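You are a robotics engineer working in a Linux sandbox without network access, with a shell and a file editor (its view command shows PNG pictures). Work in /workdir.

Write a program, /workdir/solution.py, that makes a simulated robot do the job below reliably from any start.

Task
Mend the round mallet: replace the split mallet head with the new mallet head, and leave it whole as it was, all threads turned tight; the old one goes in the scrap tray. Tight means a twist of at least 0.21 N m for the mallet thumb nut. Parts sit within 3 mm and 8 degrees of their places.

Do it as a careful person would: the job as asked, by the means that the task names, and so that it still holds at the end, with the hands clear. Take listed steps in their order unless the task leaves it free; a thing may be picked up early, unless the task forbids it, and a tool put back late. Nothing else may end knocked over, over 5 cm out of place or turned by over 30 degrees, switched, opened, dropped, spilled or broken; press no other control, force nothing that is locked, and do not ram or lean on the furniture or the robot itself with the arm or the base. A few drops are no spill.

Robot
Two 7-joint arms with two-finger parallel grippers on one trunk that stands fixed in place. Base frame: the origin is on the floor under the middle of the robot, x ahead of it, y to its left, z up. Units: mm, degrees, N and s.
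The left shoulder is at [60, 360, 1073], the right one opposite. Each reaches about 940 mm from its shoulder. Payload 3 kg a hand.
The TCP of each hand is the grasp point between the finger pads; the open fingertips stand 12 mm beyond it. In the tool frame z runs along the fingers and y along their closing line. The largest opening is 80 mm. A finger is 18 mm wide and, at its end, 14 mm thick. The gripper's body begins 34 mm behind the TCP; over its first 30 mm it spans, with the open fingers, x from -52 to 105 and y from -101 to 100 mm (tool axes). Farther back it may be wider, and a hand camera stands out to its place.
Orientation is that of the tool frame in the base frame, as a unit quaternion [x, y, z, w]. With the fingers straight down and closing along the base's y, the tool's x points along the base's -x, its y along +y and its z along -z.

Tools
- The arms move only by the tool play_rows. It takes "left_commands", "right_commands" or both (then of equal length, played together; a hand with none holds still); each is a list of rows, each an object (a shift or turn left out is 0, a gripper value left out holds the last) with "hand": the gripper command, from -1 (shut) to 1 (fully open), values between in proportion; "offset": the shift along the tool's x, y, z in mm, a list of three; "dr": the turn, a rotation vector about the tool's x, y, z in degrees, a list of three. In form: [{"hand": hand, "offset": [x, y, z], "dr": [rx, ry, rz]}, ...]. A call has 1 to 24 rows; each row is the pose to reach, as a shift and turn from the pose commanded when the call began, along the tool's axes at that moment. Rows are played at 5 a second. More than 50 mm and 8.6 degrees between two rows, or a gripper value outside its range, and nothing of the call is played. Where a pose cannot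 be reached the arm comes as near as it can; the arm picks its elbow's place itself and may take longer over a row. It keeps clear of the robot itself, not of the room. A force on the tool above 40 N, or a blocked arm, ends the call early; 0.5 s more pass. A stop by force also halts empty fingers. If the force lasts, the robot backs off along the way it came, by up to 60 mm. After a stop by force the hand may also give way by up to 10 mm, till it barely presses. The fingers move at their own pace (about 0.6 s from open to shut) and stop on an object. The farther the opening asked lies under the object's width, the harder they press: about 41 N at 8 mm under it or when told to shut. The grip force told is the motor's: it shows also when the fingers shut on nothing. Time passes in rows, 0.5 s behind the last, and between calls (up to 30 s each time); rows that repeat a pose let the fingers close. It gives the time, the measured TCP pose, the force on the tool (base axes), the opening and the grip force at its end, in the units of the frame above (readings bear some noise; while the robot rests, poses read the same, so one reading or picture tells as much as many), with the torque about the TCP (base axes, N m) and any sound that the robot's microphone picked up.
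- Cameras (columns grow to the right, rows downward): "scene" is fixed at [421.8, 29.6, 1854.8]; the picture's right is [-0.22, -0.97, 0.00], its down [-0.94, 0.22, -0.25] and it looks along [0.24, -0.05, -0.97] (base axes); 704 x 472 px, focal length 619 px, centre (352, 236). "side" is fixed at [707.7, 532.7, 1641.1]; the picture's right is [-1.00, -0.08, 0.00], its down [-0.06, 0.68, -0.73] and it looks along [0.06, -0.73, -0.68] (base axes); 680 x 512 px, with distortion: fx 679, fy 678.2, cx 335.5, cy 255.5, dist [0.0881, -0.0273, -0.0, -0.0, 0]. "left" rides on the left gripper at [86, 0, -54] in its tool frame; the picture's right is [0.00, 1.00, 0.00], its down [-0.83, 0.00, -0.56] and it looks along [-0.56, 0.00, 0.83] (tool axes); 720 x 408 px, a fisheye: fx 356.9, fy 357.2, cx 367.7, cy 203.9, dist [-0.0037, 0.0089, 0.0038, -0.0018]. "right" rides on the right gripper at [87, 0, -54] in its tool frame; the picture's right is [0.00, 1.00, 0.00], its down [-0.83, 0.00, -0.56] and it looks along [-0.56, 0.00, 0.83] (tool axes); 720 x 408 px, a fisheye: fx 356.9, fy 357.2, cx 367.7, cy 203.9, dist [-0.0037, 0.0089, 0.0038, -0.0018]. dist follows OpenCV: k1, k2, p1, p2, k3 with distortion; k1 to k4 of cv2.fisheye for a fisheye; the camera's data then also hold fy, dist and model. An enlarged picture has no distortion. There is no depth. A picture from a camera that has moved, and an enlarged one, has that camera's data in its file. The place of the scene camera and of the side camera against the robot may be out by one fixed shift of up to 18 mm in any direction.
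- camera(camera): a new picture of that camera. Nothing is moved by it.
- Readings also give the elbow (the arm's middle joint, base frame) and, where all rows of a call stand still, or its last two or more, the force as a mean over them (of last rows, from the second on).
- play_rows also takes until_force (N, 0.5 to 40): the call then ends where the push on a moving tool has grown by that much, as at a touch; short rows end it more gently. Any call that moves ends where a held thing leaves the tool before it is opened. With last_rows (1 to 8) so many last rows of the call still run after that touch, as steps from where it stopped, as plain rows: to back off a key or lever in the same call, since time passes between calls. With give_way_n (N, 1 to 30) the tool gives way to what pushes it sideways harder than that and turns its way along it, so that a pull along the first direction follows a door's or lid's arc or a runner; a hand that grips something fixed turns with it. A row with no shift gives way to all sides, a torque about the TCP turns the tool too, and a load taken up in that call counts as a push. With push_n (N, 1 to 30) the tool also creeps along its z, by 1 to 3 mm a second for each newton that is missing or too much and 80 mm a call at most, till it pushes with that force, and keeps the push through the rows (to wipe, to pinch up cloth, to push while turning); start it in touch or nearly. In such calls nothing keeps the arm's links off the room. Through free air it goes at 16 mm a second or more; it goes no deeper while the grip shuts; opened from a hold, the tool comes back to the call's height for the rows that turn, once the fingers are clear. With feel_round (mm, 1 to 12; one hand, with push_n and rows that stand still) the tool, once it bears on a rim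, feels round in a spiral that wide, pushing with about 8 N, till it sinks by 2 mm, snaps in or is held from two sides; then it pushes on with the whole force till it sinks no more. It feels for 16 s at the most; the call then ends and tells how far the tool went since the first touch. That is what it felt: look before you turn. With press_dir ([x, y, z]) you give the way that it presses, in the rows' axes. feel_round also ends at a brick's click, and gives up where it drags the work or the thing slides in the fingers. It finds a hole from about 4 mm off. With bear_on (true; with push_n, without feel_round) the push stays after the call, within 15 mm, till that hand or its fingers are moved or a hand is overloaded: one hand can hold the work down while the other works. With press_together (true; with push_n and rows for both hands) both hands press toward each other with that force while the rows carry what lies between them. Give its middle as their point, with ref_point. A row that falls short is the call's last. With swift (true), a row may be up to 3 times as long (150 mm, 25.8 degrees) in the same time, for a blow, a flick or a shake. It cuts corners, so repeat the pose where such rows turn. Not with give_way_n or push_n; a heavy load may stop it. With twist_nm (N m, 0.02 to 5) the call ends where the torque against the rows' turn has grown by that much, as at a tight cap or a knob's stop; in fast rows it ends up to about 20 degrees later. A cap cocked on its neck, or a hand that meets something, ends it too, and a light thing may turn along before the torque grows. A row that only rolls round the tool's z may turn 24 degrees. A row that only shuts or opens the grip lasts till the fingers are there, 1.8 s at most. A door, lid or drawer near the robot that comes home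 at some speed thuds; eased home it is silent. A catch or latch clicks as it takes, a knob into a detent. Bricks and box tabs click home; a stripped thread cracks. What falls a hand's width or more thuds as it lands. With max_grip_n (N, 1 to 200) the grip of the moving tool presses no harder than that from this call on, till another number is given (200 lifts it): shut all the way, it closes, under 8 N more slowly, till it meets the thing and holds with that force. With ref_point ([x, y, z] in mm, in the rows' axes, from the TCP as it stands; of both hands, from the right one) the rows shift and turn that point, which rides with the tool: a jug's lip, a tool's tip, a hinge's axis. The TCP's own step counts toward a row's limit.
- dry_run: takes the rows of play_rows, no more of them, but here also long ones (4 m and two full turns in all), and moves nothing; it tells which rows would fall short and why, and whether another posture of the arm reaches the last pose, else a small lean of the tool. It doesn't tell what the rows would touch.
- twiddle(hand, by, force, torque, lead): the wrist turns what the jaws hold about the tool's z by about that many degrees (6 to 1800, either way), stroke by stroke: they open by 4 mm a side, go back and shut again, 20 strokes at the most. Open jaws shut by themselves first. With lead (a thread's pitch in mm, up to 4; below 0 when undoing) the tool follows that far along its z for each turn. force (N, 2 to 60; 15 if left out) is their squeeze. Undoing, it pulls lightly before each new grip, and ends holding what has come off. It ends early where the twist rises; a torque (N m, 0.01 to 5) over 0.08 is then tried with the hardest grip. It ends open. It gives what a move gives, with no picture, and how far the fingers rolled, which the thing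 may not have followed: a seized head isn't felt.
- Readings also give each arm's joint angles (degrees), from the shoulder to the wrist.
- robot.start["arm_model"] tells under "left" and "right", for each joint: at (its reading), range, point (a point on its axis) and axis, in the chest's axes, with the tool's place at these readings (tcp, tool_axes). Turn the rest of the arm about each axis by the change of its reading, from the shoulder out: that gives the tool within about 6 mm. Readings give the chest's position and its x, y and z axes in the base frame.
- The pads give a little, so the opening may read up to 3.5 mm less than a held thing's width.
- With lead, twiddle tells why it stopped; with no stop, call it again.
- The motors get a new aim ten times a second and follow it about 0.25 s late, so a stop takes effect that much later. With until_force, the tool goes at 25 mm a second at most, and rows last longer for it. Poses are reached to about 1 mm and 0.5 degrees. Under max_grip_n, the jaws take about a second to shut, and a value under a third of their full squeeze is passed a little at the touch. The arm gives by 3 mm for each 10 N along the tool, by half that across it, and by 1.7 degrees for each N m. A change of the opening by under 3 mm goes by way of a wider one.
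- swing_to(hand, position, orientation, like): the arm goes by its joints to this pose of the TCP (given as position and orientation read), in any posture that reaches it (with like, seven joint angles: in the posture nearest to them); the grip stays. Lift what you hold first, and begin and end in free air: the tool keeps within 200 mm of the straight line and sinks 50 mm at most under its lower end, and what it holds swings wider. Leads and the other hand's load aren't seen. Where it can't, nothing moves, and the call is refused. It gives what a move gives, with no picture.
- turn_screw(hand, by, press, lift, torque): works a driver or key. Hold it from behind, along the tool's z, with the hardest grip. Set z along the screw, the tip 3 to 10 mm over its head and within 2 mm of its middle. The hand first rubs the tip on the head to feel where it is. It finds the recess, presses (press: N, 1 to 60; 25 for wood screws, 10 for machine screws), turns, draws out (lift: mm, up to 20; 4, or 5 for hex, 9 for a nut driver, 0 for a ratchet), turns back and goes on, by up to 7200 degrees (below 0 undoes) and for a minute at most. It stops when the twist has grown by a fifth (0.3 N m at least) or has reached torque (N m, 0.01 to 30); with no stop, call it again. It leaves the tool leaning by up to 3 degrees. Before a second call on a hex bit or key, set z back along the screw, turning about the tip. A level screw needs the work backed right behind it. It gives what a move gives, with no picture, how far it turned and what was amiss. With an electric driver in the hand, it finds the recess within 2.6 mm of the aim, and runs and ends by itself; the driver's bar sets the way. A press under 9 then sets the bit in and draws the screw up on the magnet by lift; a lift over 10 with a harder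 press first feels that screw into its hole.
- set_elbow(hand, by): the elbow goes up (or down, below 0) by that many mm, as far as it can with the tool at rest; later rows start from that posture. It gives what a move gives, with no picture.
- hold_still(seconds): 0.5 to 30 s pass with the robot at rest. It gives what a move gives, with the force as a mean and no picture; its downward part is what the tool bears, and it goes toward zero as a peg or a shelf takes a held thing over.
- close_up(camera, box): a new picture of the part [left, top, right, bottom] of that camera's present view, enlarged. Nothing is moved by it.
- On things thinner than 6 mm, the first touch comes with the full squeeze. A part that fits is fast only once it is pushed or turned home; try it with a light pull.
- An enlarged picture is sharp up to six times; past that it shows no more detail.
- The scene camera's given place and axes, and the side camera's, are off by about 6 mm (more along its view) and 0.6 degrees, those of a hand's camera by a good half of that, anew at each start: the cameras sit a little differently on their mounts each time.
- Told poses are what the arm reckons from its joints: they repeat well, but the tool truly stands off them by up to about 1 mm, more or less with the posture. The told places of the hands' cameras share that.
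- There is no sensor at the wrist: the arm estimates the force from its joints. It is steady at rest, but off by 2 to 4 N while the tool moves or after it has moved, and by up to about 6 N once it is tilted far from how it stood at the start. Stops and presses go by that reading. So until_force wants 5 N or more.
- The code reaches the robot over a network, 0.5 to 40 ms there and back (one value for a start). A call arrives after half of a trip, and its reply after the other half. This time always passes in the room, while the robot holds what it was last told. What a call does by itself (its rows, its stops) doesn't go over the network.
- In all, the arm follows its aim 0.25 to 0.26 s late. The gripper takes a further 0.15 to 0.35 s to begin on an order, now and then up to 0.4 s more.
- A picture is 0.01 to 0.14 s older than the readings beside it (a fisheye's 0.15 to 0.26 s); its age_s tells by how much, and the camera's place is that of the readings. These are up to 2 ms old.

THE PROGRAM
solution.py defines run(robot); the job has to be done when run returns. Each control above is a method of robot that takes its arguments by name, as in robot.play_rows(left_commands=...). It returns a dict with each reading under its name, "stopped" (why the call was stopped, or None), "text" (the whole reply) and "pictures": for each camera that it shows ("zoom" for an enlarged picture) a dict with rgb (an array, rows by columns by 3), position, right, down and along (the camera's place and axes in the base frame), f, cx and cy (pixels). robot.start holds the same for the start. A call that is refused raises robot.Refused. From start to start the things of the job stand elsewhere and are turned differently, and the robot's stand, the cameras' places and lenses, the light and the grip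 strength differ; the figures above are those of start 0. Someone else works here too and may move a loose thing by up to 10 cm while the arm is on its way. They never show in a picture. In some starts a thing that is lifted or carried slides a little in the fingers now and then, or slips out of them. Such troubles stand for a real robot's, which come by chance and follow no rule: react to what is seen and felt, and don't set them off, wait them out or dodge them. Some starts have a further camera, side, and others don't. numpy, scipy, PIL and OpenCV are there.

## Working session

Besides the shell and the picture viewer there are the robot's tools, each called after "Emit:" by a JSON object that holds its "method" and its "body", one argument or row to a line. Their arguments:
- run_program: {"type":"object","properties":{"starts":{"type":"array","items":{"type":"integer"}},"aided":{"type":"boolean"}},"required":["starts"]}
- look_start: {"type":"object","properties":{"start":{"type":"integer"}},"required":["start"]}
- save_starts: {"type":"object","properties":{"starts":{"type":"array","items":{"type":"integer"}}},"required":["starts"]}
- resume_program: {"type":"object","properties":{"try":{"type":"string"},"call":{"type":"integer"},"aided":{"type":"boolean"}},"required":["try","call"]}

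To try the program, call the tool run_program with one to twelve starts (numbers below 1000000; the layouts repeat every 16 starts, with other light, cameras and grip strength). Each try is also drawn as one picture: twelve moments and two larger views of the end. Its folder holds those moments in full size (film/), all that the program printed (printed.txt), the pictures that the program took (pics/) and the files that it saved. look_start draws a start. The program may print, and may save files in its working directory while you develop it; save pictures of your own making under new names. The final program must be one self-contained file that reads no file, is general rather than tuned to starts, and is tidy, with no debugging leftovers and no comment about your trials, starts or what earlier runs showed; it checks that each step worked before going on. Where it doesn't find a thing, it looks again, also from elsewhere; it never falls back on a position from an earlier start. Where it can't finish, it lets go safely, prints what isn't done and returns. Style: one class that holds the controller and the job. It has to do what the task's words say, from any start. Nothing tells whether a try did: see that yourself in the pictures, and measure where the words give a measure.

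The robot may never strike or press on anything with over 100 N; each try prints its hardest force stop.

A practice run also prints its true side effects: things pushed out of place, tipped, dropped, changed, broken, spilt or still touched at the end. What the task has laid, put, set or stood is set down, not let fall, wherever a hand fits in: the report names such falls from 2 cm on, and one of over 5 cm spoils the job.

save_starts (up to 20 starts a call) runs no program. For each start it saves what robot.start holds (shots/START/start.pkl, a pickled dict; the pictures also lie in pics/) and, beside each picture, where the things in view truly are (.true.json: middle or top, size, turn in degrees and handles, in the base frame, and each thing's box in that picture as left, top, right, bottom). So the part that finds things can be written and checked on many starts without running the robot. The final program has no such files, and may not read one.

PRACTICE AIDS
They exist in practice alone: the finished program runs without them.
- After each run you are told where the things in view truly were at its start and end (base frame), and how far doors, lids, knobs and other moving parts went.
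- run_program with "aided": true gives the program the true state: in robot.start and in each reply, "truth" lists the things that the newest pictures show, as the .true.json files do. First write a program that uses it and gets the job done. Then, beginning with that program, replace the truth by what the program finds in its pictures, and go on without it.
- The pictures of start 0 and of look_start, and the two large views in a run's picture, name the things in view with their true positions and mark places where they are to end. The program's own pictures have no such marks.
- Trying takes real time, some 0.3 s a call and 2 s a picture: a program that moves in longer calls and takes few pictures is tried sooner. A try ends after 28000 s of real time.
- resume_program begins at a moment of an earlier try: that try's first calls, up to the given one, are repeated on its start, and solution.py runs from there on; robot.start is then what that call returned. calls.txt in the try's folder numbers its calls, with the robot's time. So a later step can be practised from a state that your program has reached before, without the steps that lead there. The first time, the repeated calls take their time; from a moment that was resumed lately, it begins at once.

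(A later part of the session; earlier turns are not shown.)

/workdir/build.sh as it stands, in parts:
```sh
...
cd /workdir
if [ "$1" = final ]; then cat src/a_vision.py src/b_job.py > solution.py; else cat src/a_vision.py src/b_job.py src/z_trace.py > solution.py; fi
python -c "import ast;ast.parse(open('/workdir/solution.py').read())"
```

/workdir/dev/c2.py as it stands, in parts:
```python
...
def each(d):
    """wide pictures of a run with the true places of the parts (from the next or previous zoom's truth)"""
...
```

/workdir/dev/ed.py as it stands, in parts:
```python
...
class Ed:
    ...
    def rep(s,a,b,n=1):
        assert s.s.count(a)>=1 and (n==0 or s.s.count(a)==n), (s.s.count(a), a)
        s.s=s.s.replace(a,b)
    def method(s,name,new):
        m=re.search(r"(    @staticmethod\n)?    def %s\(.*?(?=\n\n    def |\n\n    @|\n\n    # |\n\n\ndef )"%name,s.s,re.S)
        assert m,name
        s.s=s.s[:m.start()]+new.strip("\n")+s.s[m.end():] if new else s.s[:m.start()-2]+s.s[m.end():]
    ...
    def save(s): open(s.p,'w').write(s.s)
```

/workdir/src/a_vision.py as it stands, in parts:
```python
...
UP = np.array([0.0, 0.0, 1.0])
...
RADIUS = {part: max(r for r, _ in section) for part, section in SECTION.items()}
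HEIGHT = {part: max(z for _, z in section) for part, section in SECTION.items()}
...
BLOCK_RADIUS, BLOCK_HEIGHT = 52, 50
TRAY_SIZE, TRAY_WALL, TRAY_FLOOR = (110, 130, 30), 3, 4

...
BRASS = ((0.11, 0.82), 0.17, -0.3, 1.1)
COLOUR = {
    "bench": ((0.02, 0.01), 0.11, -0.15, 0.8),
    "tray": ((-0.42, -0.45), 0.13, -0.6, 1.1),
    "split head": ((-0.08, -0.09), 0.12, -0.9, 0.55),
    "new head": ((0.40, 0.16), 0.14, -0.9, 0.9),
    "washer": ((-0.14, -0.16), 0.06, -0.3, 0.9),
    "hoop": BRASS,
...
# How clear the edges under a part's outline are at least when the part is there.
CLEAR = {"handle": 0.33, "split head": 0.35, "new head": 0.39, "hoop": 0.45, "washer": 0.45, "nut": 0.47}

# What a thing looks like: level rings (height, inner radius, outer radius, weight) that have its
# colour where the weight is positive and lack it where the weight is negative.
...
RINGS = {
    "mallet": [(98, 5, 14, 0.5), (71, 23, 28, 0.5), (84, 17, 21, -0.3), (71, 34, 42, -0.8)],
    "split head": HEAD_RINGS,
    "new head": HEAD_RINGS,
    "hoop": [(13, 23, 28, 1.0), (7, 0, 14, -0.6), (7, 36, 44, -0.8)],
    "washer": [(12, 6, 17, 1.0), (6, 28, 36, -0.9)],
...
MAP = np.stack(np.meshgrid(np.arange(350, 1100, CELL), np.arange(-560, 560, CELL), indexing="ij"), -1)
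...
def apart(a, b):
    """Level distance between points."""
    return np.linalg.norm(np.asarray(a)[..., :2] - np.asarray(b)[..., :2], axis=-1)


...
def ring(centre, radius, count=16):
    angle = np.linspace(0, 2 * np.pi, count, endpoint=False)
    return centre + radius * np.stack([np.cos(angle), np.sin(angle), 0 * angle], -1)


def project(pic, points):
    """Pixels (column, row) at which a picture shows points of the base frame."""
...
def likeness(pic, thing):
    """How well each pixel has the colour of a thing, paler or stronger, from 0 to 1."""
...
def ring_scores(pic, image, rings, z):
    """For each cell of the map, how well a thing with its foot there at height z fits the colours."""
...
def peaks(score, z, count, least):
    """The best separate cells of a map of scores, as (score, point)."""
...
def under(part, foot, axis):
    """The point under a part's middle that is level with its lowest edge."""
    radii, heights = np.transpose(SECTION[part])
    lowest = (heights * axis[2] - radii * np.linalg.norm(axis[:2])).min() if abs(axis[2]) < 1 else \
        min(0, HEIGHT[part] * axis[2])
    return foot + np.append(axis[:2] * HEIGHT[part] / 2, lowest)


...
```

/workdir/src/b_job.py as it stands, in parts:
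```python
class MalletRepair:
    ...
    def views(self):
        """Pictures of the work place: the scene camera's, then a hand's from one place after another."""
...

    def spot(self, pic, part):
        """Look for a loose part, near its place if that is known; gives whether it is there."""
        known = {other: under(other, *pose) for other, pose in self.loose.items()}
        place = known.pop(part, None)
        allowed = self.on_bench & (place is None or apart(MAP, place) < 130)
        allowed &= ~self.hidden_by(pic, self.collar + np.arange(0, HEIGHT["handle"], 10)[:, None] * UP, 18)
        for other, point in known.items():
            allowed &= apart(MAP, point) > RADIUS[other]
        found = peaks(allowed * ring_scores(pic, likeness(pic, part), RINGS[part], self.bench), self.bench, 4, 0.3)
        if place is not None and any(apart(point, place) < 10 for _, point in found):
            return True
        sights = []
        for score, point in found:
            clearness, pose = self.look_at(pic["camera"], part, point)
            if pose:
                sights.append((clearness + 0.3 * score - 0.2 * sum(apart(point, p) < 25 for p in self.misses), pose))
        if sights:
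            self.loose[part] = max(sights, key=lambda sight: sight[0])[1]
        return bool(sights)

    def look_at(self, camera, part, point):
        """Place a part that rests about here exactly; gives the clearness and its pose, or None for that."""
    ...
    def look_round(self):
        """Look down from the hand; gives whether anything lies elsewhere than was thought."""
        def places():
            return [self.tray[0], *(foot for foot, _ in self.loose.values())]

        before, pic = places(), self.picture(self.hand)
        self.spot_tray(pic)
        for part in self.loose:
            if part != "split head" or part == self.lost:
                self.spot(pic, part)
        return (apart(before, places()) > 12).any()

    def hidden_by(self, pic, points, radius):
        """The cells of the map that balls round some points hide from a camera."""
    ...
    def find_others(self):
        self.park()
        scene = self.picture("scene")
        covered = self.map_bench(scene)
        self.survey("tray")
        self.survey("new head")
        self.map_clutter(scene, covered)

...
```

```bash
cd /workdir; grep -n "pic#" runs/019_start10/trace.txt | tail -22 | cut -c1-200; ls runs/019_start10/f0*.jpg | tail -3
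```

```text
355: 375.4      pic#37 call 175 scene zoom [(newhea,[639,42],850),(brahoo,[565,20],1024),(crowas,[600,-109],850,180),(malnut,[700,-109],850),(splhea,[565,20],966)]
372: 375.4      pic#38 call 176 scene zoom [(newhea,[639,42],850),(brahoo,[565,20],1024),(crowas,[600,-109],850,180),(malnut,[700,-109],850),(splhea,[565,20],966)]
394: 375.4     pic#39 call 177 scene wide 
396: 375.4      pic#40 call 178 scene zoom [(newhea,[639,42],850),(brahoo,[565,20],1024),(crowas,[600,-109],850,180),(malnut,[700,-109],850),(splhea,[565,20],966)]
413: 375.4      pic#41 call 179 scene zoom [(newhea,[639,42],850),(brahoo,[565,20],1024),(crowas,[600,-109],850,180),(malnut,[700,-109],850),(splhea,[565,20],966)]
430: 375.4      pic#42 call 180 scene zoom [(newhea,[639,42],850),(brahoo,[565,20],1024),(crowas,[600,-109],850,180),(malnut,[700,-109],850),(splhea,[565,20],966)]
447: 375.4      pic#43 call 181 scene zoom [(newhea,[639,42],850),(brahoo,[565,20],1024),(crowas,[600,-109],850,180),(malnut,[700,-109],850),(splhea,[565,20],966)]
469: 375.4     pic#44 call 182 scene wide 
471: 375.4      pic#45 call 183 scene zoom [(newhea,[639,42],850),(brahoo,[565,20],1024),(crowas,[600,-109],850,180),(malnut,[700,-109],850),(splhea,[565,20],966)]
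488: 375.4      pic#46 call 184 scene zoom [(newhea,[639,42],850),(brahoo,[565,20],1024),(crowas,[600,-109],850,180),(malnut,[700,-109],850),(splhea,[565,20],966)]
505: 375.4      pic#47 call 185 scene zoom [(newhea,[639,42],850),(brahoo,[565,20],1024),(crowas,[600,-109],850,180),(malnut,[700,-109],850),(splhea,[565,20],966)]
522: 375.4      pic#48 call 186 scene zoom [(newhea,[639,42],850),(brahoo,[565,20],1024),(crowas,[600,-109],850,180),(malnut,[700,-109],850),(splhea,[565,20],966)]
544: 375.4     pic#49 call 187 scene wide 
546: 375.4      pic#50 call 188 scene zoom [(newhea,[639,42],850),(brahoo,[565,20],1024),(crowas,[600,-109],850,180),(malnut,[700,-109],850),(splhea,[565,20],966)]
563: 375.4      pic#51 call 189 scene zoom [(newhea,[639,42],850),(brahoo,[565,20],1024),(crowas,[600,-109],850,180),(malnut,[700,-109],850),(splhea,[565,20],966)]
580: 375.4      pic#52 call 190 scene zoom [(newhea,[639,42],850),(brahoo,[565,20],1024),(crowas,[600,-109],850,180),(malnut,[700,-109],850),(splhea,[565,20],966)]
597: 375.4      pic#53 call 191 scene zoom [(newhea,[639,42],850),(brahoo,[565,20],1024),(crowas,[600,-109],850,180),(malnut,[700,-109],850),(splhea,[565,20],966)]
619: 375.4     pic#54 call 192 scene wide 
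621: 375.4      pic#55 call 193 scene zoom [(newhea,[639,42],850),(brahoo,[565,20],1024),(crowas,[600,-109],850,180),(malnut,[700,-109],850),(splhea,[565,20],966)]
638: 375.4      pic#56 call 194 scene zoom [(newhea,[639,42],850),(brahoo,[565,20],1024),(crowas,[600,-109],850,180),(malnut,[700,-109],850),(splhea,[565,20],966)]
655: 375.4      pic#57 call 195 scene zoom [(newhea,[639,42],850),(brahoo,[565,20],1024),(crowas,[600,-109],850,180),(malnut,[700,-109],850),(splhea,[565,20],966)]
672: 375.4      pic#58 call 196 scene zoom [(newhea,[639,42],850),(brahoo,[565,20],1024),(crowas,[600,-109],850,180),(malnut,[700,-109],850),(splhea,[565,20],966)]
runs/019_start10/f056.jpg
runs/019_start10/f057.jpg
runs/019_start10/f058.jpg
```

View /workdir/runs/019_start10/film.png

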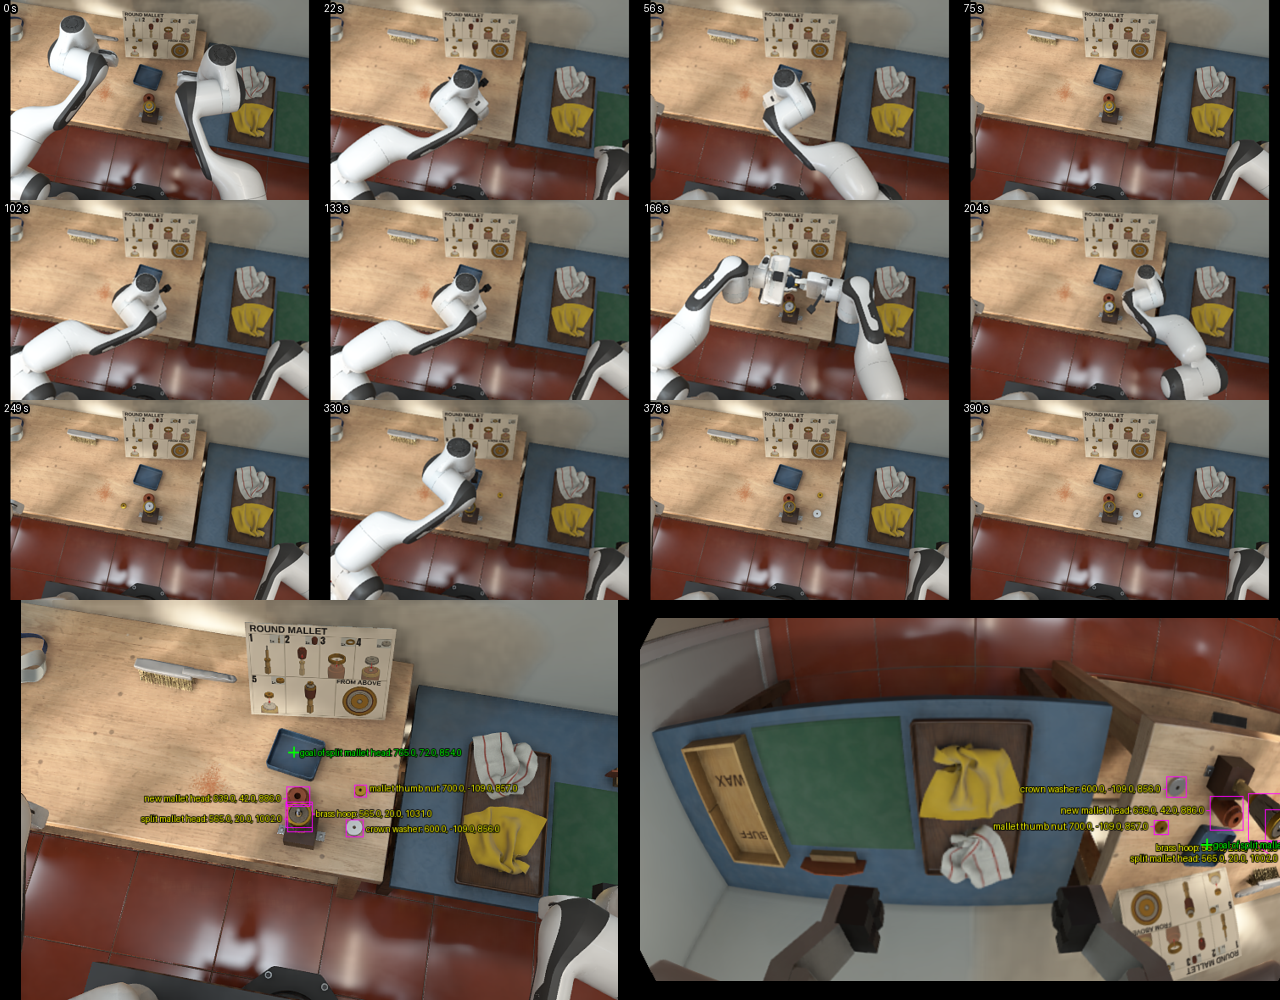

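```bash
cd /workdir; cat > dev/c3.py <<'EOF'
import sys; sys.path.insert(0,'dev')
from c2 import *
import c2
data=[]
for d in sorted(glob.glob('runs/01[14789]_*')):
    for n,cam,p,T in each(d):
        data.append((d,n,cam,p,T))
print(len(data))
def ev(part,col,only=None):
    c2.COLOUR[part]=col
    res={'scene':[],'hand':[]}
    for d,n,cam,p,T in data:
        if part not in T: continue
        foot,tilt=T[part]
        if 20<tilt<160: continue
        px=project(p,ring(foot+HEIGHT[part]*UP,RADIUS[part]+15,16)[None]); h,w=p['rgb'].shape[:2]
        if px.min()<8 or px[...,0].max()>w-8 or px[...,1].max()>h-8: continue
        if cam!='scene' and px[...,1].max()>290: continue
        s=ring_scores(p,likeness(p,part),RINGS[part],850.)
        true=s[apart(MAP,foot)<10].max()
        near=(apart(MAP,foot)>30)&(apart(MAP,foot)<300)&(MAP[...,0]>490)
        f=peaks(s*near,850.,6,0.05)
        res['scene' if cam=='scene' else 'hand'].append((true,sum(x[0]>true for x in f),d[5:],n))
    for k,v in res.items():
        if v:
            t=np.array([x[0] for x in v]); r=np.array([x[1] for x in v])
            print(' ',part,col,k,len(v),'score p5,20,50',np.percentile(t,[5,20,50]),'<0.3: %d'%(t<0.3).sum(),'rank0 %d'%(r==0).sum(),'rank>3 %d'%(r>3).sum(), [(x[2],x[3]) for x in v if x[0]<0.3][:6] if k=='scene' else '')
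for col in [((-0.14,-0.16),0.06,-0.3,0.9),((-0.18,-0.21),0.07,0.0,0.9),((-0.19,-0.21),0.09,0.0,0.9),((-0.21,-0.23),0.09,0.0,0.9),((-0.21,-0.23),0.11,0.0,0.9)]: ev('washer',col)
for col in [((-0.08,-0.09),0.12,-0.9,0.55),((-0.08,-0.09),0.12,-0.65,0.55),((-0.1,-0.11),0.12,-0.65,0.6)]: ev('split head',col)
ev('nut',BRASS); ev('hoop',BRASS); ev('new head',COLOUR['new head'])
EOF
time python dev/c3.py
```

```text
278
  washer ((-0.14, -0.16), 0.06, -0.3, 0.9) scene 30 score p5,20,50 [0.25 0.75 0.9 ] <0.3: 5 rank0 24 rank>3 5 [('019_start10', 34), ('019_start10', 39), ('019_start10', 44), ('019_start10', 49), ('019_start10', 54)]
  washer ((-0.14, -0.16), 0.06, -0.3, 0.9) hand 64 score p5,20,50 [0.05 0.47 0.88] <0.3: 6 rank0 50 rank>3 9 
  washer ((-0.18, -0.21), 0.07, 0.0, 0.9) scene 30 score p5,20,50 [0.86 0.94 0.97] <0.3: 0 rank0 30 rank>3 0 []
  washer ((-0.18, -0.21), 0.07, 0.0, 0.9) hand 64 score p5,20,50 [0.03 0.81 0.96] <0.3: 7 rank0 54 rank>3 9 
  washer ((-0.19, -0.21), 0.09, 0.0, 0.9) scene 30 score p5,20,50 [0.74 0.89 0.93] <0.3: 0 rank0 30 rank>3 0 []
  washer ((-0.19, -0.21), 0.09, 0.0, 0.9) hand 64 score p5,20,50 [0.04 0.81 0.93] <0.3: 7 rank0 54 rank>3 9 
  washer ((-0.21, -0.23), 0.09, 0.0, 0.9) scene 30 score p5,20,50 [0.83 0.92 0.95] <0.3: 0 rank0 30 rank>3 0 []
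  washer ((-0.21, -0.23), 0.09, 0.0, 0.9) hand 64 score p5,20,50 [0.02 0.81 0.95] <0.3: 8 rank0 55 rank>3 9 
  washer ((-0.21, -0.23), 0.11, 0.0, 0.9) scene 30 score p5,20,50 [0.72 0.86 0.91] <0.3: 0 rank0 30 rank>3 0 []
  washer ((-0.21, -0.23), 0.11, 0.0, 0.9) hand 64 score p5,20,50 [0.04 0.8  0.9 ] <0.3: 7 rank0 55 rank>3 9 
  split head ((-0.08, -0.09), 0.12, -0.9, 0.55) scene 12 score p5,20,50 [0.53 0.55 0.67] <0.3: 0 rank0 12 rank>3 0 []
  split head ((-0.08, -0.09), 0.12, -0.9, 0.55) hand 32 score p5,20,50 [0.45 0.49 0.55] <0.3: 0 rank0 32 rank>3 0 
  split head ((-0.08, -0.09), 0.12, -0.65, 0.55) scene 12 score p5,20,50 [0.56 0.62 0.76] <0.3: 0 rank0 12 rank>3 0 []
  split head ((-0.08, -0.09), 0.12, -0.65, 0.55) hand 32 score p5,20,50 [0.39 0.5  0.54] <0.3: 0 rank0 30 rank>3 0 
  split head ((-0.1, -0.11), 0.12, -0.65, 0.6) scene 12 score p5,20,50 [0.58 0.64 0.77] <0.3: 0 rank0 12 rank>3 0 []
  split head ((-0.1, -0.11), 0.12, -0.65, 0.6) hand 32 score p5,20,50 [0.41 0.51 0.56] <0.3: 0 rank0 30 rank>3 0 
  nut ((0.11, 0.82), 0.17, -0.3, 1.1) scene 46 score p5,20,50 [0.8  0.9  0.94] <0.3: 0 rank0 46 rank>3 0 []
  nut ((0.11, 0.82), 0.17, -0.3, 1.1) hand 81 score p5,20,50 [0.58 0.81 0.9 ] <0.3: 3 rank0 78 rank>3 2 
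  hoop ((0.11, 0.82), 0.17, -0.3, 1.1) scene 14 score p5,20,50 [0.52 0.63 0.83] <0.3: 0 rank0 14 rank>3 0 []
  hoop ((0.11, 0.82), 0.17, -0.3, 1.1) hand 36 score p5,20,50 [-0.    0.71  0.86] <0.3: 6 rank0 32 rank>3 2 
  new head ((0.4, 0.16), 0.14, -0.9, 0.9) scene 81 score p5,20,50 [0.59 0.85 0.92] <0.3: 0 rank0 81 rank>3 0 []
  new head ((0.4, 0.16), 0.14, -0.9, 0.9) hand 84 score p5,20,50 [0.46 0.61 0.79] <0.3: 0 rank0 83 rank>3 0 
real	1m30.366s
user	1m16.894s
sys	0m10.495s
```

```bash
cd /workdir; cp -r src src_v4; cat > dev/e1.py <<'EOF'
import sys; sys.path.insert(0,'dev')
from ed import Ed
a=Ed('src/a_vision.py')
a.rep('"split head": ((-0.08, -0.09), 0.12, -0.9, 0.55),','"split head": ((-0.09, -0.10), 0.12, -0.78, 0.58),')
a.rep('"washer": ((-0.14, -0.16), 0.06, -0.3, 0.9),','"washer": ((-0.20, -0.22), 0.08, 0.0, 0.9),')
a.rep('TRAY_SIZE, TRAY_WALL, TRAY_FLOOR = (110, 130, 30), 3, 4','TRAY_SIZE, TRAY_FLOOR = (110, 130, 30), 4')
a.save()
b=Ed('src/b_job.py')
b.method('spot','''
    def spot(self, pic, part):
        """The most convincing sight of a loose part, near its place if that is known: (merit, pose)."""
        known = {other: under(other, *pose) for other, pose in self.loose.items()}
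        place = known.pop(part, None)
        allowed = self.on_bench & (place is None or apart(MAP, place) < 130)
        allowed &= ~self.hidden_by(pic, self.collar + np.arange(0, HEIGHT["handle"], 10)[:, None] * UP, 18)
        for other, point in known.items():
            allowed &= apart(MAP, point) > RADIUS[other]
        found = peaks(allowed * ring_scores(pic, likeness(pic, part), RINGS[part], self.bench), self.bench, 4, 0.3)
        if place is not None and any(apart(point, place) < 10 for _, point in found):
            return np.inf, self.loose[part]
        best = (-np.inf, None)
        for score, point in found:
            clearness, pose = self.look_at(pic["camera"], part, point)
            merit = clearness - CLEAR[part] + 0.3 * score - 0.2 * sum(apart(point, p) < 25 for p in self.misses)
            if pose and merit > best[0]:
                best = (merit, pose)
        return best
''')
b.method('survey','''
    def survey(self, part):
        """Find a loose part, looking from one place after another till a sight is convincing."""
        best = (-np.inf, None)
        for pic in self.views():
            best = max(best, self.spot(pic, part), key=lambda sight: sight[0])
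            if best[0] > CONVINCING:
                break
        if best[1] is None:
            raise RuntimeError(f"the {part} is nowhere to be seen")
        self.loose[part] = best[1]
''')
b.rep('''        for part in self.loose:
            if part != "split head" or part == self.lost:
                self.spot(pic, part)
''','''        for part, pose in self.loose.items():
            merit, seen = self.spot(pic, part) if part != "split head" or part == self.lost else (0, pose)
            self.loose[part] = seen if merit > CONVINCING / 2 else pose
''')
b.rep('''        self.survey("tray")
''','''        if not any(map(self.spot_tray, self.views())):
            raise RuntimeError("the tray is nowhere to be seen")
''')
b.save()
a=Ed('src/a_vision.py')
a.rep('''"nut": 0.47}
''','''"nut": 0.47}
CONVINCING = 0.18
''')
a.save()
EOF
python dev/e1.py; ./build.sh; grep -h "look_at" runs/01[1479]*/trace.txt | grep -A1 "> look_at scene" | grep -v "^--" | paste - - | awk '{print $5,$6}' | sort | uniq -c; for p in "new head" "split head" hoop washer nut; do echo $p; grep -h "look_at" runs/01[4789]*/trace.txt | grep -A1 "> look_at scene $p" | grep "< look_at" | grep -v None | sed 's/.*look_at (\([0-9.]*\),.*/\1/' | sort | tr '\n' ' '; echo; done
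```

```text
      3 hoop [
      2 hoop [802.5
     18 new head
      2 nut [
      5 nut [555.
      1 nut [577.5
      1 nut [587.5
      1 nut [590.
      1 nut [625.
      1 nut [777.5
      5 nut [785.
     10 split head
      1 washer [
      1 washer [1005.
      1 washer [1007.5
      1 washer [557.5
      5 washer [560.
      1 washer [627.5
      1 washer [710.
      1 washer [805.
     10 washer [952.5
      5 washer [955.
      2 washer [957.5
      2 washer [962.5
      1 washer [965.
      4 washer [967.5
new head
0.53 0.59 0.60 0.60 0.60 0.62 0.63 0.63 0.64 0.64 0.64 0.64 0.64 0.65 0.66 0.68 
split head
0.32 0.34 0.35 0.36 0.36 0.39 0.64 0.66 0.66 
hoop
0.75 0.75 0.76 0.79 0.80 
washer
0.39 0.40 0.40 0.40 0.40 0.41 0.41 0.42 0.42 0.50 0.61 0.61 0.63 0.65 
nut
0.43 0.43 0.44 0.44 0.44 0.54 0.71 0.75 0.76 0.76 0.77 
```

Emit:
{"method": "run_program", "body": {
  "starts": [100,101,102,103,104,105,106,107,108,109,110,111],
  "aided": true
}}

```text
start 100: the program ran to its end; ended at 488 s after 255 calls; force stops 0; side effects: none; picture: runs/020_start100/film.png
truly, at the start (base frame, mm): new mallet head middle [556.0, -28.0, 886.0], turned 84.0 degrees; brass hoop middle [565.0, -130.0, 1031.0], turned -90.0 degrees; crown washer middle [565.0, -130.0, 1044.0], turned -90.0 degrees; mallet thumb nut middle [565.0, -130.0, 1057.0], turned -90.0 degrees; split mallet head middle [565.0, -130.0, 1002.0], turned -90.0 degrees; mallet scrap top [753.0, -128.0, 854.0], turned 140.0 degrees; mallet handle middle [565.0, -130.0, 961.0], turned -90.0 degrees
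truly, at the end (base frame, mm): new mallet head middle [565.0, -130.0, 1002.0], turned 76.0 degrees; brass hoop middle [566.0, -130.0, 1031.0], turned -91.0 degrees; crown washer middle [566.0, -130.0, 1044.0], turned -90.0 degrees; mallet thumb nut middle [565.0, -130.0, 1057.0], turned -167.0 degrees; split mallet head middle [760.0, -127.0, 890.0], turned -110.0 degrees; mallet scrap top [753.0, -128.0, 854.0], turned 140.0 degrees
Done: the mallet has its new head and a tight nut, and the split head is in the tray.

start 101: the program ran to its end; ended at 507 s after 266 calls; force stops 0; side effects: none; picture: runs/020_start101/film.png
truly, at the start (base frame, mm): new mallet head middle [579.0, 108.0, 886.0], turned 167.0 degrees; brass hoop middle [565.0, -30.0, 1031.0], turned -90.0 degrees; crown washer middle [565.0, -30.0, 1044.0], turned -90.0 degrees; mallet thumb nut middle [565.0, -30.0, 1057.0], turned -90.0 degrees; split mallet head middle [565.0, -30.0, 1002.0], turned -90.0 degrees; mallet scrap top [693.0, -73.0, 854.0], turned 7.0 degrees; mallet handle middle [565.0, -30.0, 961.0], turned -90.0 degrees
truly, at the end (base frame, mm): new mallet head middle [564.0, -30.0, 1002.0], turned 154.0 degrees; brass hoop middle [564.0, -30.0, 1031.0], turned -100.0 degrees; crown washer middle [565.0, -29.0, 1044.0], turned -105.0 degrees; mallet thumb nut middle [565.0, -30.0, 1057.0], turned -40.0 degrees; split mallet head middle [696.0, -74.0, 890.0], turned -98.0 degrees; mallet scrap top [693.0, -73.0, 854.0], turned 7.0 degrees
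Trying again: stopped in row 1 (left hand): the held thing left the tool; the commanded pose is now the measured one.
Done: the mallet has its new head and a tight nut, and the split head is in the tray.

start 102: the program ran to its end; ended at 457 s after 246 calls; force stops 0; side effects: none; picture: runs/020_start102/film.png
truly, at the start (base frame, mm): new mallet head middle [786.0, 8.0, 886.0], turned -168.0 degrees; brass hoop middle [615.0, -130.0, 1031.0], turned -90.0 degrees; crown washer middle [615.0, -130.0, 1044.0], turned -90.0 degrees; mallet thumb nut middle [615.0, -130.0, 1057.0], turned -90.0 degrees; split mallet head middle [615.0, -130.0, 1002.0], turned -90.0 degrees; mallet scrap top [830.0, -253.0, 854.0], turned -90.0 degrees; mallet handle middle [615.0, -130.0, 961.0], turned -90.0 degrees
truly, at the end (base frame, mm): new mallet head middle [615.0, -130.0, 1002.0], turned -161.0 degrees; brass hoop middle [614.0, -129.0, 1031.0], turned -76.0 degrees; crown washer middle [614.0, -130.0, 1044.0], turned -123.0 degrees; mallet thumb nut middle [615.0, -130.0, 1057.0], turned 33.0 degrees; split mallet head middle [835.0, -254.0, 890.0], turned -134.0 degrees; mallet scrap top [830.0, -253.0, 854.0], turned -90.0 degrees
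Done: the mallet has its new head and a tight nut, and the split head is in the tray.

start 103: the program ran to its end; ended at 550 s after 289 calls; force stops 0; side effects: none; picture: runs/020_start103/film.png
truly, at the start (base frame, mm): new mallet head middle [681.0, -131.0, 886.0], turned 133.0 degrees; brass hoop middle [565.0, -30.0, 1031.0], turned -90.0 degrees; crown washer middle [565.0, -30.0, 1044.0], turned -90.0 degrees; mallet thumb nut middle [565.0, -30.0, 1057.0], turned -90.0 degrees; split mallet head middle [565.0, -30.0, 1002.0], turned -90.0 degrees; mallet scrap top [789.0, 105.0, 854.0], turned 13.0 degrees; mallet handle middle [565.0, -30.0, 961.0], turned -90.0 degrees
truly, at the end (base frame, mm): new mallet head middle [565.0, -30.0, 1002.0], turned 145.0 degrees; brass hoop middle [565.0, -30.0, 1031.0], turned -141.0 degrees; crown washer middle [566.0, -30.0, 1044.0], turned -101.0 degrees; mallet thumb nut middle [565.0, -30.0, 1057.0], turned 44.0 degrees; split mallet head middle [795.0, 102.0, 890.0], turned -41.0 degrees; mallet scrap top [789.0, 105.0, 854.0], turned 13.0 degrees
Trying again: stopped in row 11 (left hand): the held thing left the tool; the commanded pose is now the measured one.
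Done: the mallet has its new head and a tight nut, and the split head is in the tray.

start 104: the program ran to its end; ended at 503 s after 263 calls; force stops 0; side effects: none; picture: runs/020_start104/film.png
truly, at the start (base frame, mm): new mallet head middle [686.0, 48.0, 886.0], turned -82.0 degrees; brass hoop middle [615.0, -80.0, 1031.0], turned -90.0 degrees; crown washer middle [615.0, -80.0, 1044.0], turned -90.0 degrees; mallet thumb nut middle [615.0, -80.0, 1057.0], turned -90.0 degrees; split mallet head middle [615.0, -80.0, 1002.0], turned -90.0 degrees; mallet scrap top [826.0, -81.0, 854.0], turned 20.0 degrees; mallet handle middle [615.0, -80.0, 961.0], turned -90.0 degrees
truly, at the end (base frame, mm): new mallet head middle [615.0, -80.0, 1002.0], turned -93.0 degrees; brass hoop middle [614.0, -79.0, 1031.0], turned -91.0 degrees; crown washer middle [614.0, -79.0, 1044.0], turned -91.0 degrees; mallet thumb nut middle [615.0, -80.0, 1057.0], turned -164.0 degrees; split mallet head middle [833.0, -88.0, 890.0], turned -126.0 degrees; mallet scrap top [826.0, -81.0, 854.0], turned 20.0 degrees
Trying again: the new head is not where it was.
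Done: the mallet has its new head and a tight nut, and the split head is in the tray.

start 105: the program ran to its end; ended at 570 s after 287 calls; force stops 0; side effects: none; picture: runs/020_start105/film.png
truly, at the start (base frame, mm): new mallet head middle [732.0, 135.0, 886.0], turned 167.0 degrees; brass hoop middle [565.0, -30.0, 1031.0], turned -90.0 degrees; crown washer middle [565.0, -30.0, 1044.0], turned -90.0 degrees; mallet thumb nut middle [565.0, -30.0, 1057.0], turned -90.0 degrees; split mallet head middle [565.0, -30.0, 1002.0], turned -90.0 degrees; mallet scrap top [694.0, -30.0, 854.0], turned -156.0 degrees; mallet handle middle [565.0, -30.0, 961.0], turned -90.0 degrees
truly, at the end (base frame, mm): new mallet head middle [565.0, -29.0, 1002.0], turned 146.0 degrees; brass hoop middle [564.0, -29.0, 1031.0], turned -90.0 degrees; crown washer middle [565.0, -29.0, 1044.0], turned -94.0 degrees; mallet thumb nut middle [565.0, -30.0, 1057.0], turned 147.0 degrees; split mallet head middle [701.0, -28.0, 890.0], turned -55.0 degrees; mallet scrap top [694.0, -30.0, 854.0], turned -156.0 degrees
Trying again: stopped in row 6 (left hand): the held thing left the tool; the commanded pose is now the measured one.
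Trying again: stopped in row 9 (right hand): the held thing left the tool; the commanded pose is now the measured one.
Done: the mallet has its new head and a tight nut, and the split head is in the tray.

start 106: the program ran to its end; ended at 462 s after 252 calls; force stops 0; side effects: none; picture: runs/020_start106/film.png
truly, at the start (base frame, mm): new mallet head middle [639.0, 42.0, 886.0], turned 105.0 degrees; brass hoop middle [565.0, 20.0, 1031.0], turned -90.0 degrees; crown washer middle [565.0, 20.0, 1044.0], turned -90.0 degrees; mallet thumb nut middle [565.0, 20.0, 1057.0], turned -90.0 degrees; split mallet head middle [565.0, 20.0, 1002.0], turned -90.0 degrees; mallet scrap top [765.0, 72.0, 854.0], turned -8.0 degrees; mallet handle middle [565.0, 20.0, 961.0], turned -90.0 degrees
truly, at the end (base frame, mm): new mallet head middle [565.0, 20.0, 1002.0], turned 112.0 degrees; brass hoop middle [566.0, 20.0, 1031.0], turned -73.0 degrees; crown washer middle [565.0, 20.0, 1044.0], turned -92.0 degrees; mallet thumb nut middle [565.0, 20.0, 1057.0], turned -9.0 degrees; split mallet head middle [767.0, 75.0, 890.0], turned -17.0 degrees; mallet scrap top [765.0, 72.0, 854.0], turned -9.0 degrees
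Trying again: the hoop is not where it was.
Done: the mallet has its new head and a tight nut, and the split head is in the tray.

start 107: the program ran to its end; ended at 471 s after 249 calls; force stops 0; side effects: none; picture: runs/020_start107/film.png
truly, at the start (base frame, mm): new mallet head middle [738.0, 135.0, 886.0], turned 121.0 degrees; brass hoop middle [615.0, 20.0, 1031.0], turned -90.0 degrees; crown washer middle [615.0, 20.0, 1044.0], turned -90.0 degrees; mallet thumb nut middle [615.0, 20.0, 1057.0], turned -90.0 degrees; split mallet head middle [615.0, 20.0, 1002.0], turned -90.0 degrees; mallet scrap top [763.0, -26.0, 854.0], turned 84.0 degrees; mallet handle middle [615.0, 20.0, 961.0], turned -90.0 degrees
truly, at the end (base frame, mm): new mallet head middle [615.0, 20.0, 1002.0], turned 92.0 degrees; brass hoop middle [614.0, 20.0, 1031.0], turned -121.0 degrees; crown washer middle [615.0, 20.0, 1044.0], turned -91.0 degrees; mallet thumb nut middle [615.0, 20.0, 1057.0], turned 70.0 degrees; split mallet head middle [766.0, -27.0, 890.0], turned -98.0 degrees; mallet scrap top [763.0, -26.0, 854.0], turned 84.0 degrees
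Done: the mallet has its new head and a tight nut, and the split head is in the tray.

start 108: the program ran to its end; ended at 488 s after 252 calls; force stops 0; side effects: none; picture: runs/020_start108/film.png
truly, at the start (base frame, mm): new mallet head middle [795.0, 133.0, 886.0], turned 76.0 degrees; brass hoop middle [565.0, -30.0, 1031.0], turned -90.0 degrees; crown washer middle [565.0, -30.0, 1044.0], turned -90.0 degrees; mallet thumb nut middle [565.0, -30.0, 1057.0], turned -90.0 degrees; split mallet head middle [565.0, -30.0, 1002.0], turned -90.0 degrees; mallet scrap top [753.0, -43.0, 854.0], turned -152.0 degrees; mallet handle middle [565.0, -30.0, 961.0], turned -90.0 degrees; broad carving blank middle [980.0, 310.0, 1460.0], turned 104.0 degrees; large carving blank middle [980.0, 170.0, 1470.0], turned 111.0 degrees
truly, at the end (base frame, mm): new mallet head middle [565.0, -30.0, 1002.0], turned 53.0 degrees; brass hoop middle [565.0, -30.0, 1031.0], turned -91.0 degrees; crown washer middle [565.0, -30.0, 1044.0], turned -106.0 degrees; mallet thumb nut middle [565.0, -30.0, 1057.0], turned 136.0 degrees; split mallet head middle [768.0, -42.0, 890.0], turned -111.0 degrees; mallet scrap top [753.0, -43.0, 854.0], turned -152.0 degrees
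Done: the mallet has its new head and a tight nut, and the split head is in the tray.

start 109: the program ran to its end; ended at 634 s after 327 calls; force stops 0; side effects: none; picture: runs/020_start109/film.png
truly, at the start (base frame, mm): new mallet head middle [761.0, -72.0, 886.0], turned 163.0 degrees; brass hoop middle [615.0, -80.0, 1031.0], turned -90.0 degrees; crown washer middle [615.0, -80.0, 1044.0], turned -90.0 degrees; mallet thumb nut middle [615.0, -80.0, 1057.0], turned -90.0 degrees; split mallet head middle [615.0, -80.0, 1002.0], turned -90.0 degrees; mallet scrap top [830.0, -203.0, 854.0], turned -90.0 degrees; mallet handle middle [615.0, -80.0, 961.0], turned -90.0 degrees
truly, at the end (base frame, mm): new mallet head middle [615.0, -81.0, 1002.0], turned -163.0 degrees; brass hoop middle [615.0, -81.0, 1031.0], turned -90.0 degrees; crown washer middle [615.0, -81.0, 1044.0], turned -91.0 degrees; mallet thumb nut middle [615.0, -80.0, 1057.0], turned -142.0 degrees; split mallet head middle [832.0, -204.0, 890.0], turned -120.0 degrees; mallet scrap top [830.0, -203.0, 854.0], turned -90.0 degrees
Trying again: stopped in row 1 (right hand): the held thing left the tool; the commanded pose is now the measured one.
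Trying again: the nut does not sit on the washer.
Done: the mallet has its new head and a tight nut, and the split head is in the tray.

start 110: the program ran to its end; ended at 471 s after 254 calls; force stops 0; side effects: none; picture: runs/020_start110/film.png
truly, at the start (base frame, mm): new mallet head middle [626.0, -2.0, 886.0], turned 23.0 degrees; brass hoop middle [615.0, 120.0, 1031.0], turned -90.0 degrees; crown washer middle [615.0, 120.0, 1044.0], turned -90.0 degrees; mallet thumb nut middle [615.0, 120.0, 1057.0], turned -90.0 degrees; split mallet head middle [615.0, 120.0, 1002.0], turned -90.0 degrees; mallet scrap top [830.0, -3.0, 854.0], turned -90.0 degrees; mallet handle middle [615.0, 120.0, 961.0], turned -90.0 degrees
truly, at the end (base frame, mm): new mallet head middle [615.0, 120.0, 1002.0], turned 30.0 degrees; brass hoop middle [615.0, 120.0, 1031.0], turned -71.0 degrees; crown washer middle [615.0, 120.0, 1044.0], turned -77.0 degrees; mallet thumb nut middle [615.0, 120.0, 1057.0], turned 30.0 degrees; split mallet head middle [835.0, -1.0, 890.0], turned -135.0 degrees; mallet scrap top [830.0, -3.0, 854.0], turned -90.0 degrees
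Trying again: the hoop is not where it was.
Done: the mallet has its new head and a tight nut, and the split head is in the tray.

start 111: the program ran to its end; ended at 458 s after 241 calls; force stops 0; side effects: none; picture: runs/020_start111/film.png
truly, at the start (base frame, mm): new mallet head middle [586.0, 76.0, 886.0], turned 51.0 degrees; brass hoop middle [565.0, -30.0, 1031.0], turned -90.0 degrees; crown washer middle [565.0, -30.0, 1044.0], turned -90.0 degrees; mallet thumb nut middle [565.0, -30.0, 1057.0], turned -90.0 degrees; split mallet head middle [565.0, -30.0, 1002.0], turned -90.0 degrees; mallet scrap top [746.0, -21.0, 854.0], turned 78.0 degrees; mallet handle middle [565.0, -30.0, 961.0], turned -90.0 degrees; large carving blank middle [980.0, 170.0, 1470.0], turned 111.0 degrees
truly, at the end (base frame, mm): new mallet head middle [565.0, -29.0, 1002.0], turned 55.0 degrees; brass hoop middle [565.0, -29.0, 1031.0], turned -90.0 degrees; crown washer middle [565.0, -30.0, 1044.0], turned -105.0 degrees; mallet thumb nut middle [565.0, -30.0, 1057.0], turned 0.0 degrees; split mallet head middle [750.0, -23.0, 890.0], turned -35.0 degrees; mallet scrap top [746.0, -21.0, 854.0], turned 78.0 degrees
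Done: the mallet has its new head and a tight nut, and the split head is in the tray.
```

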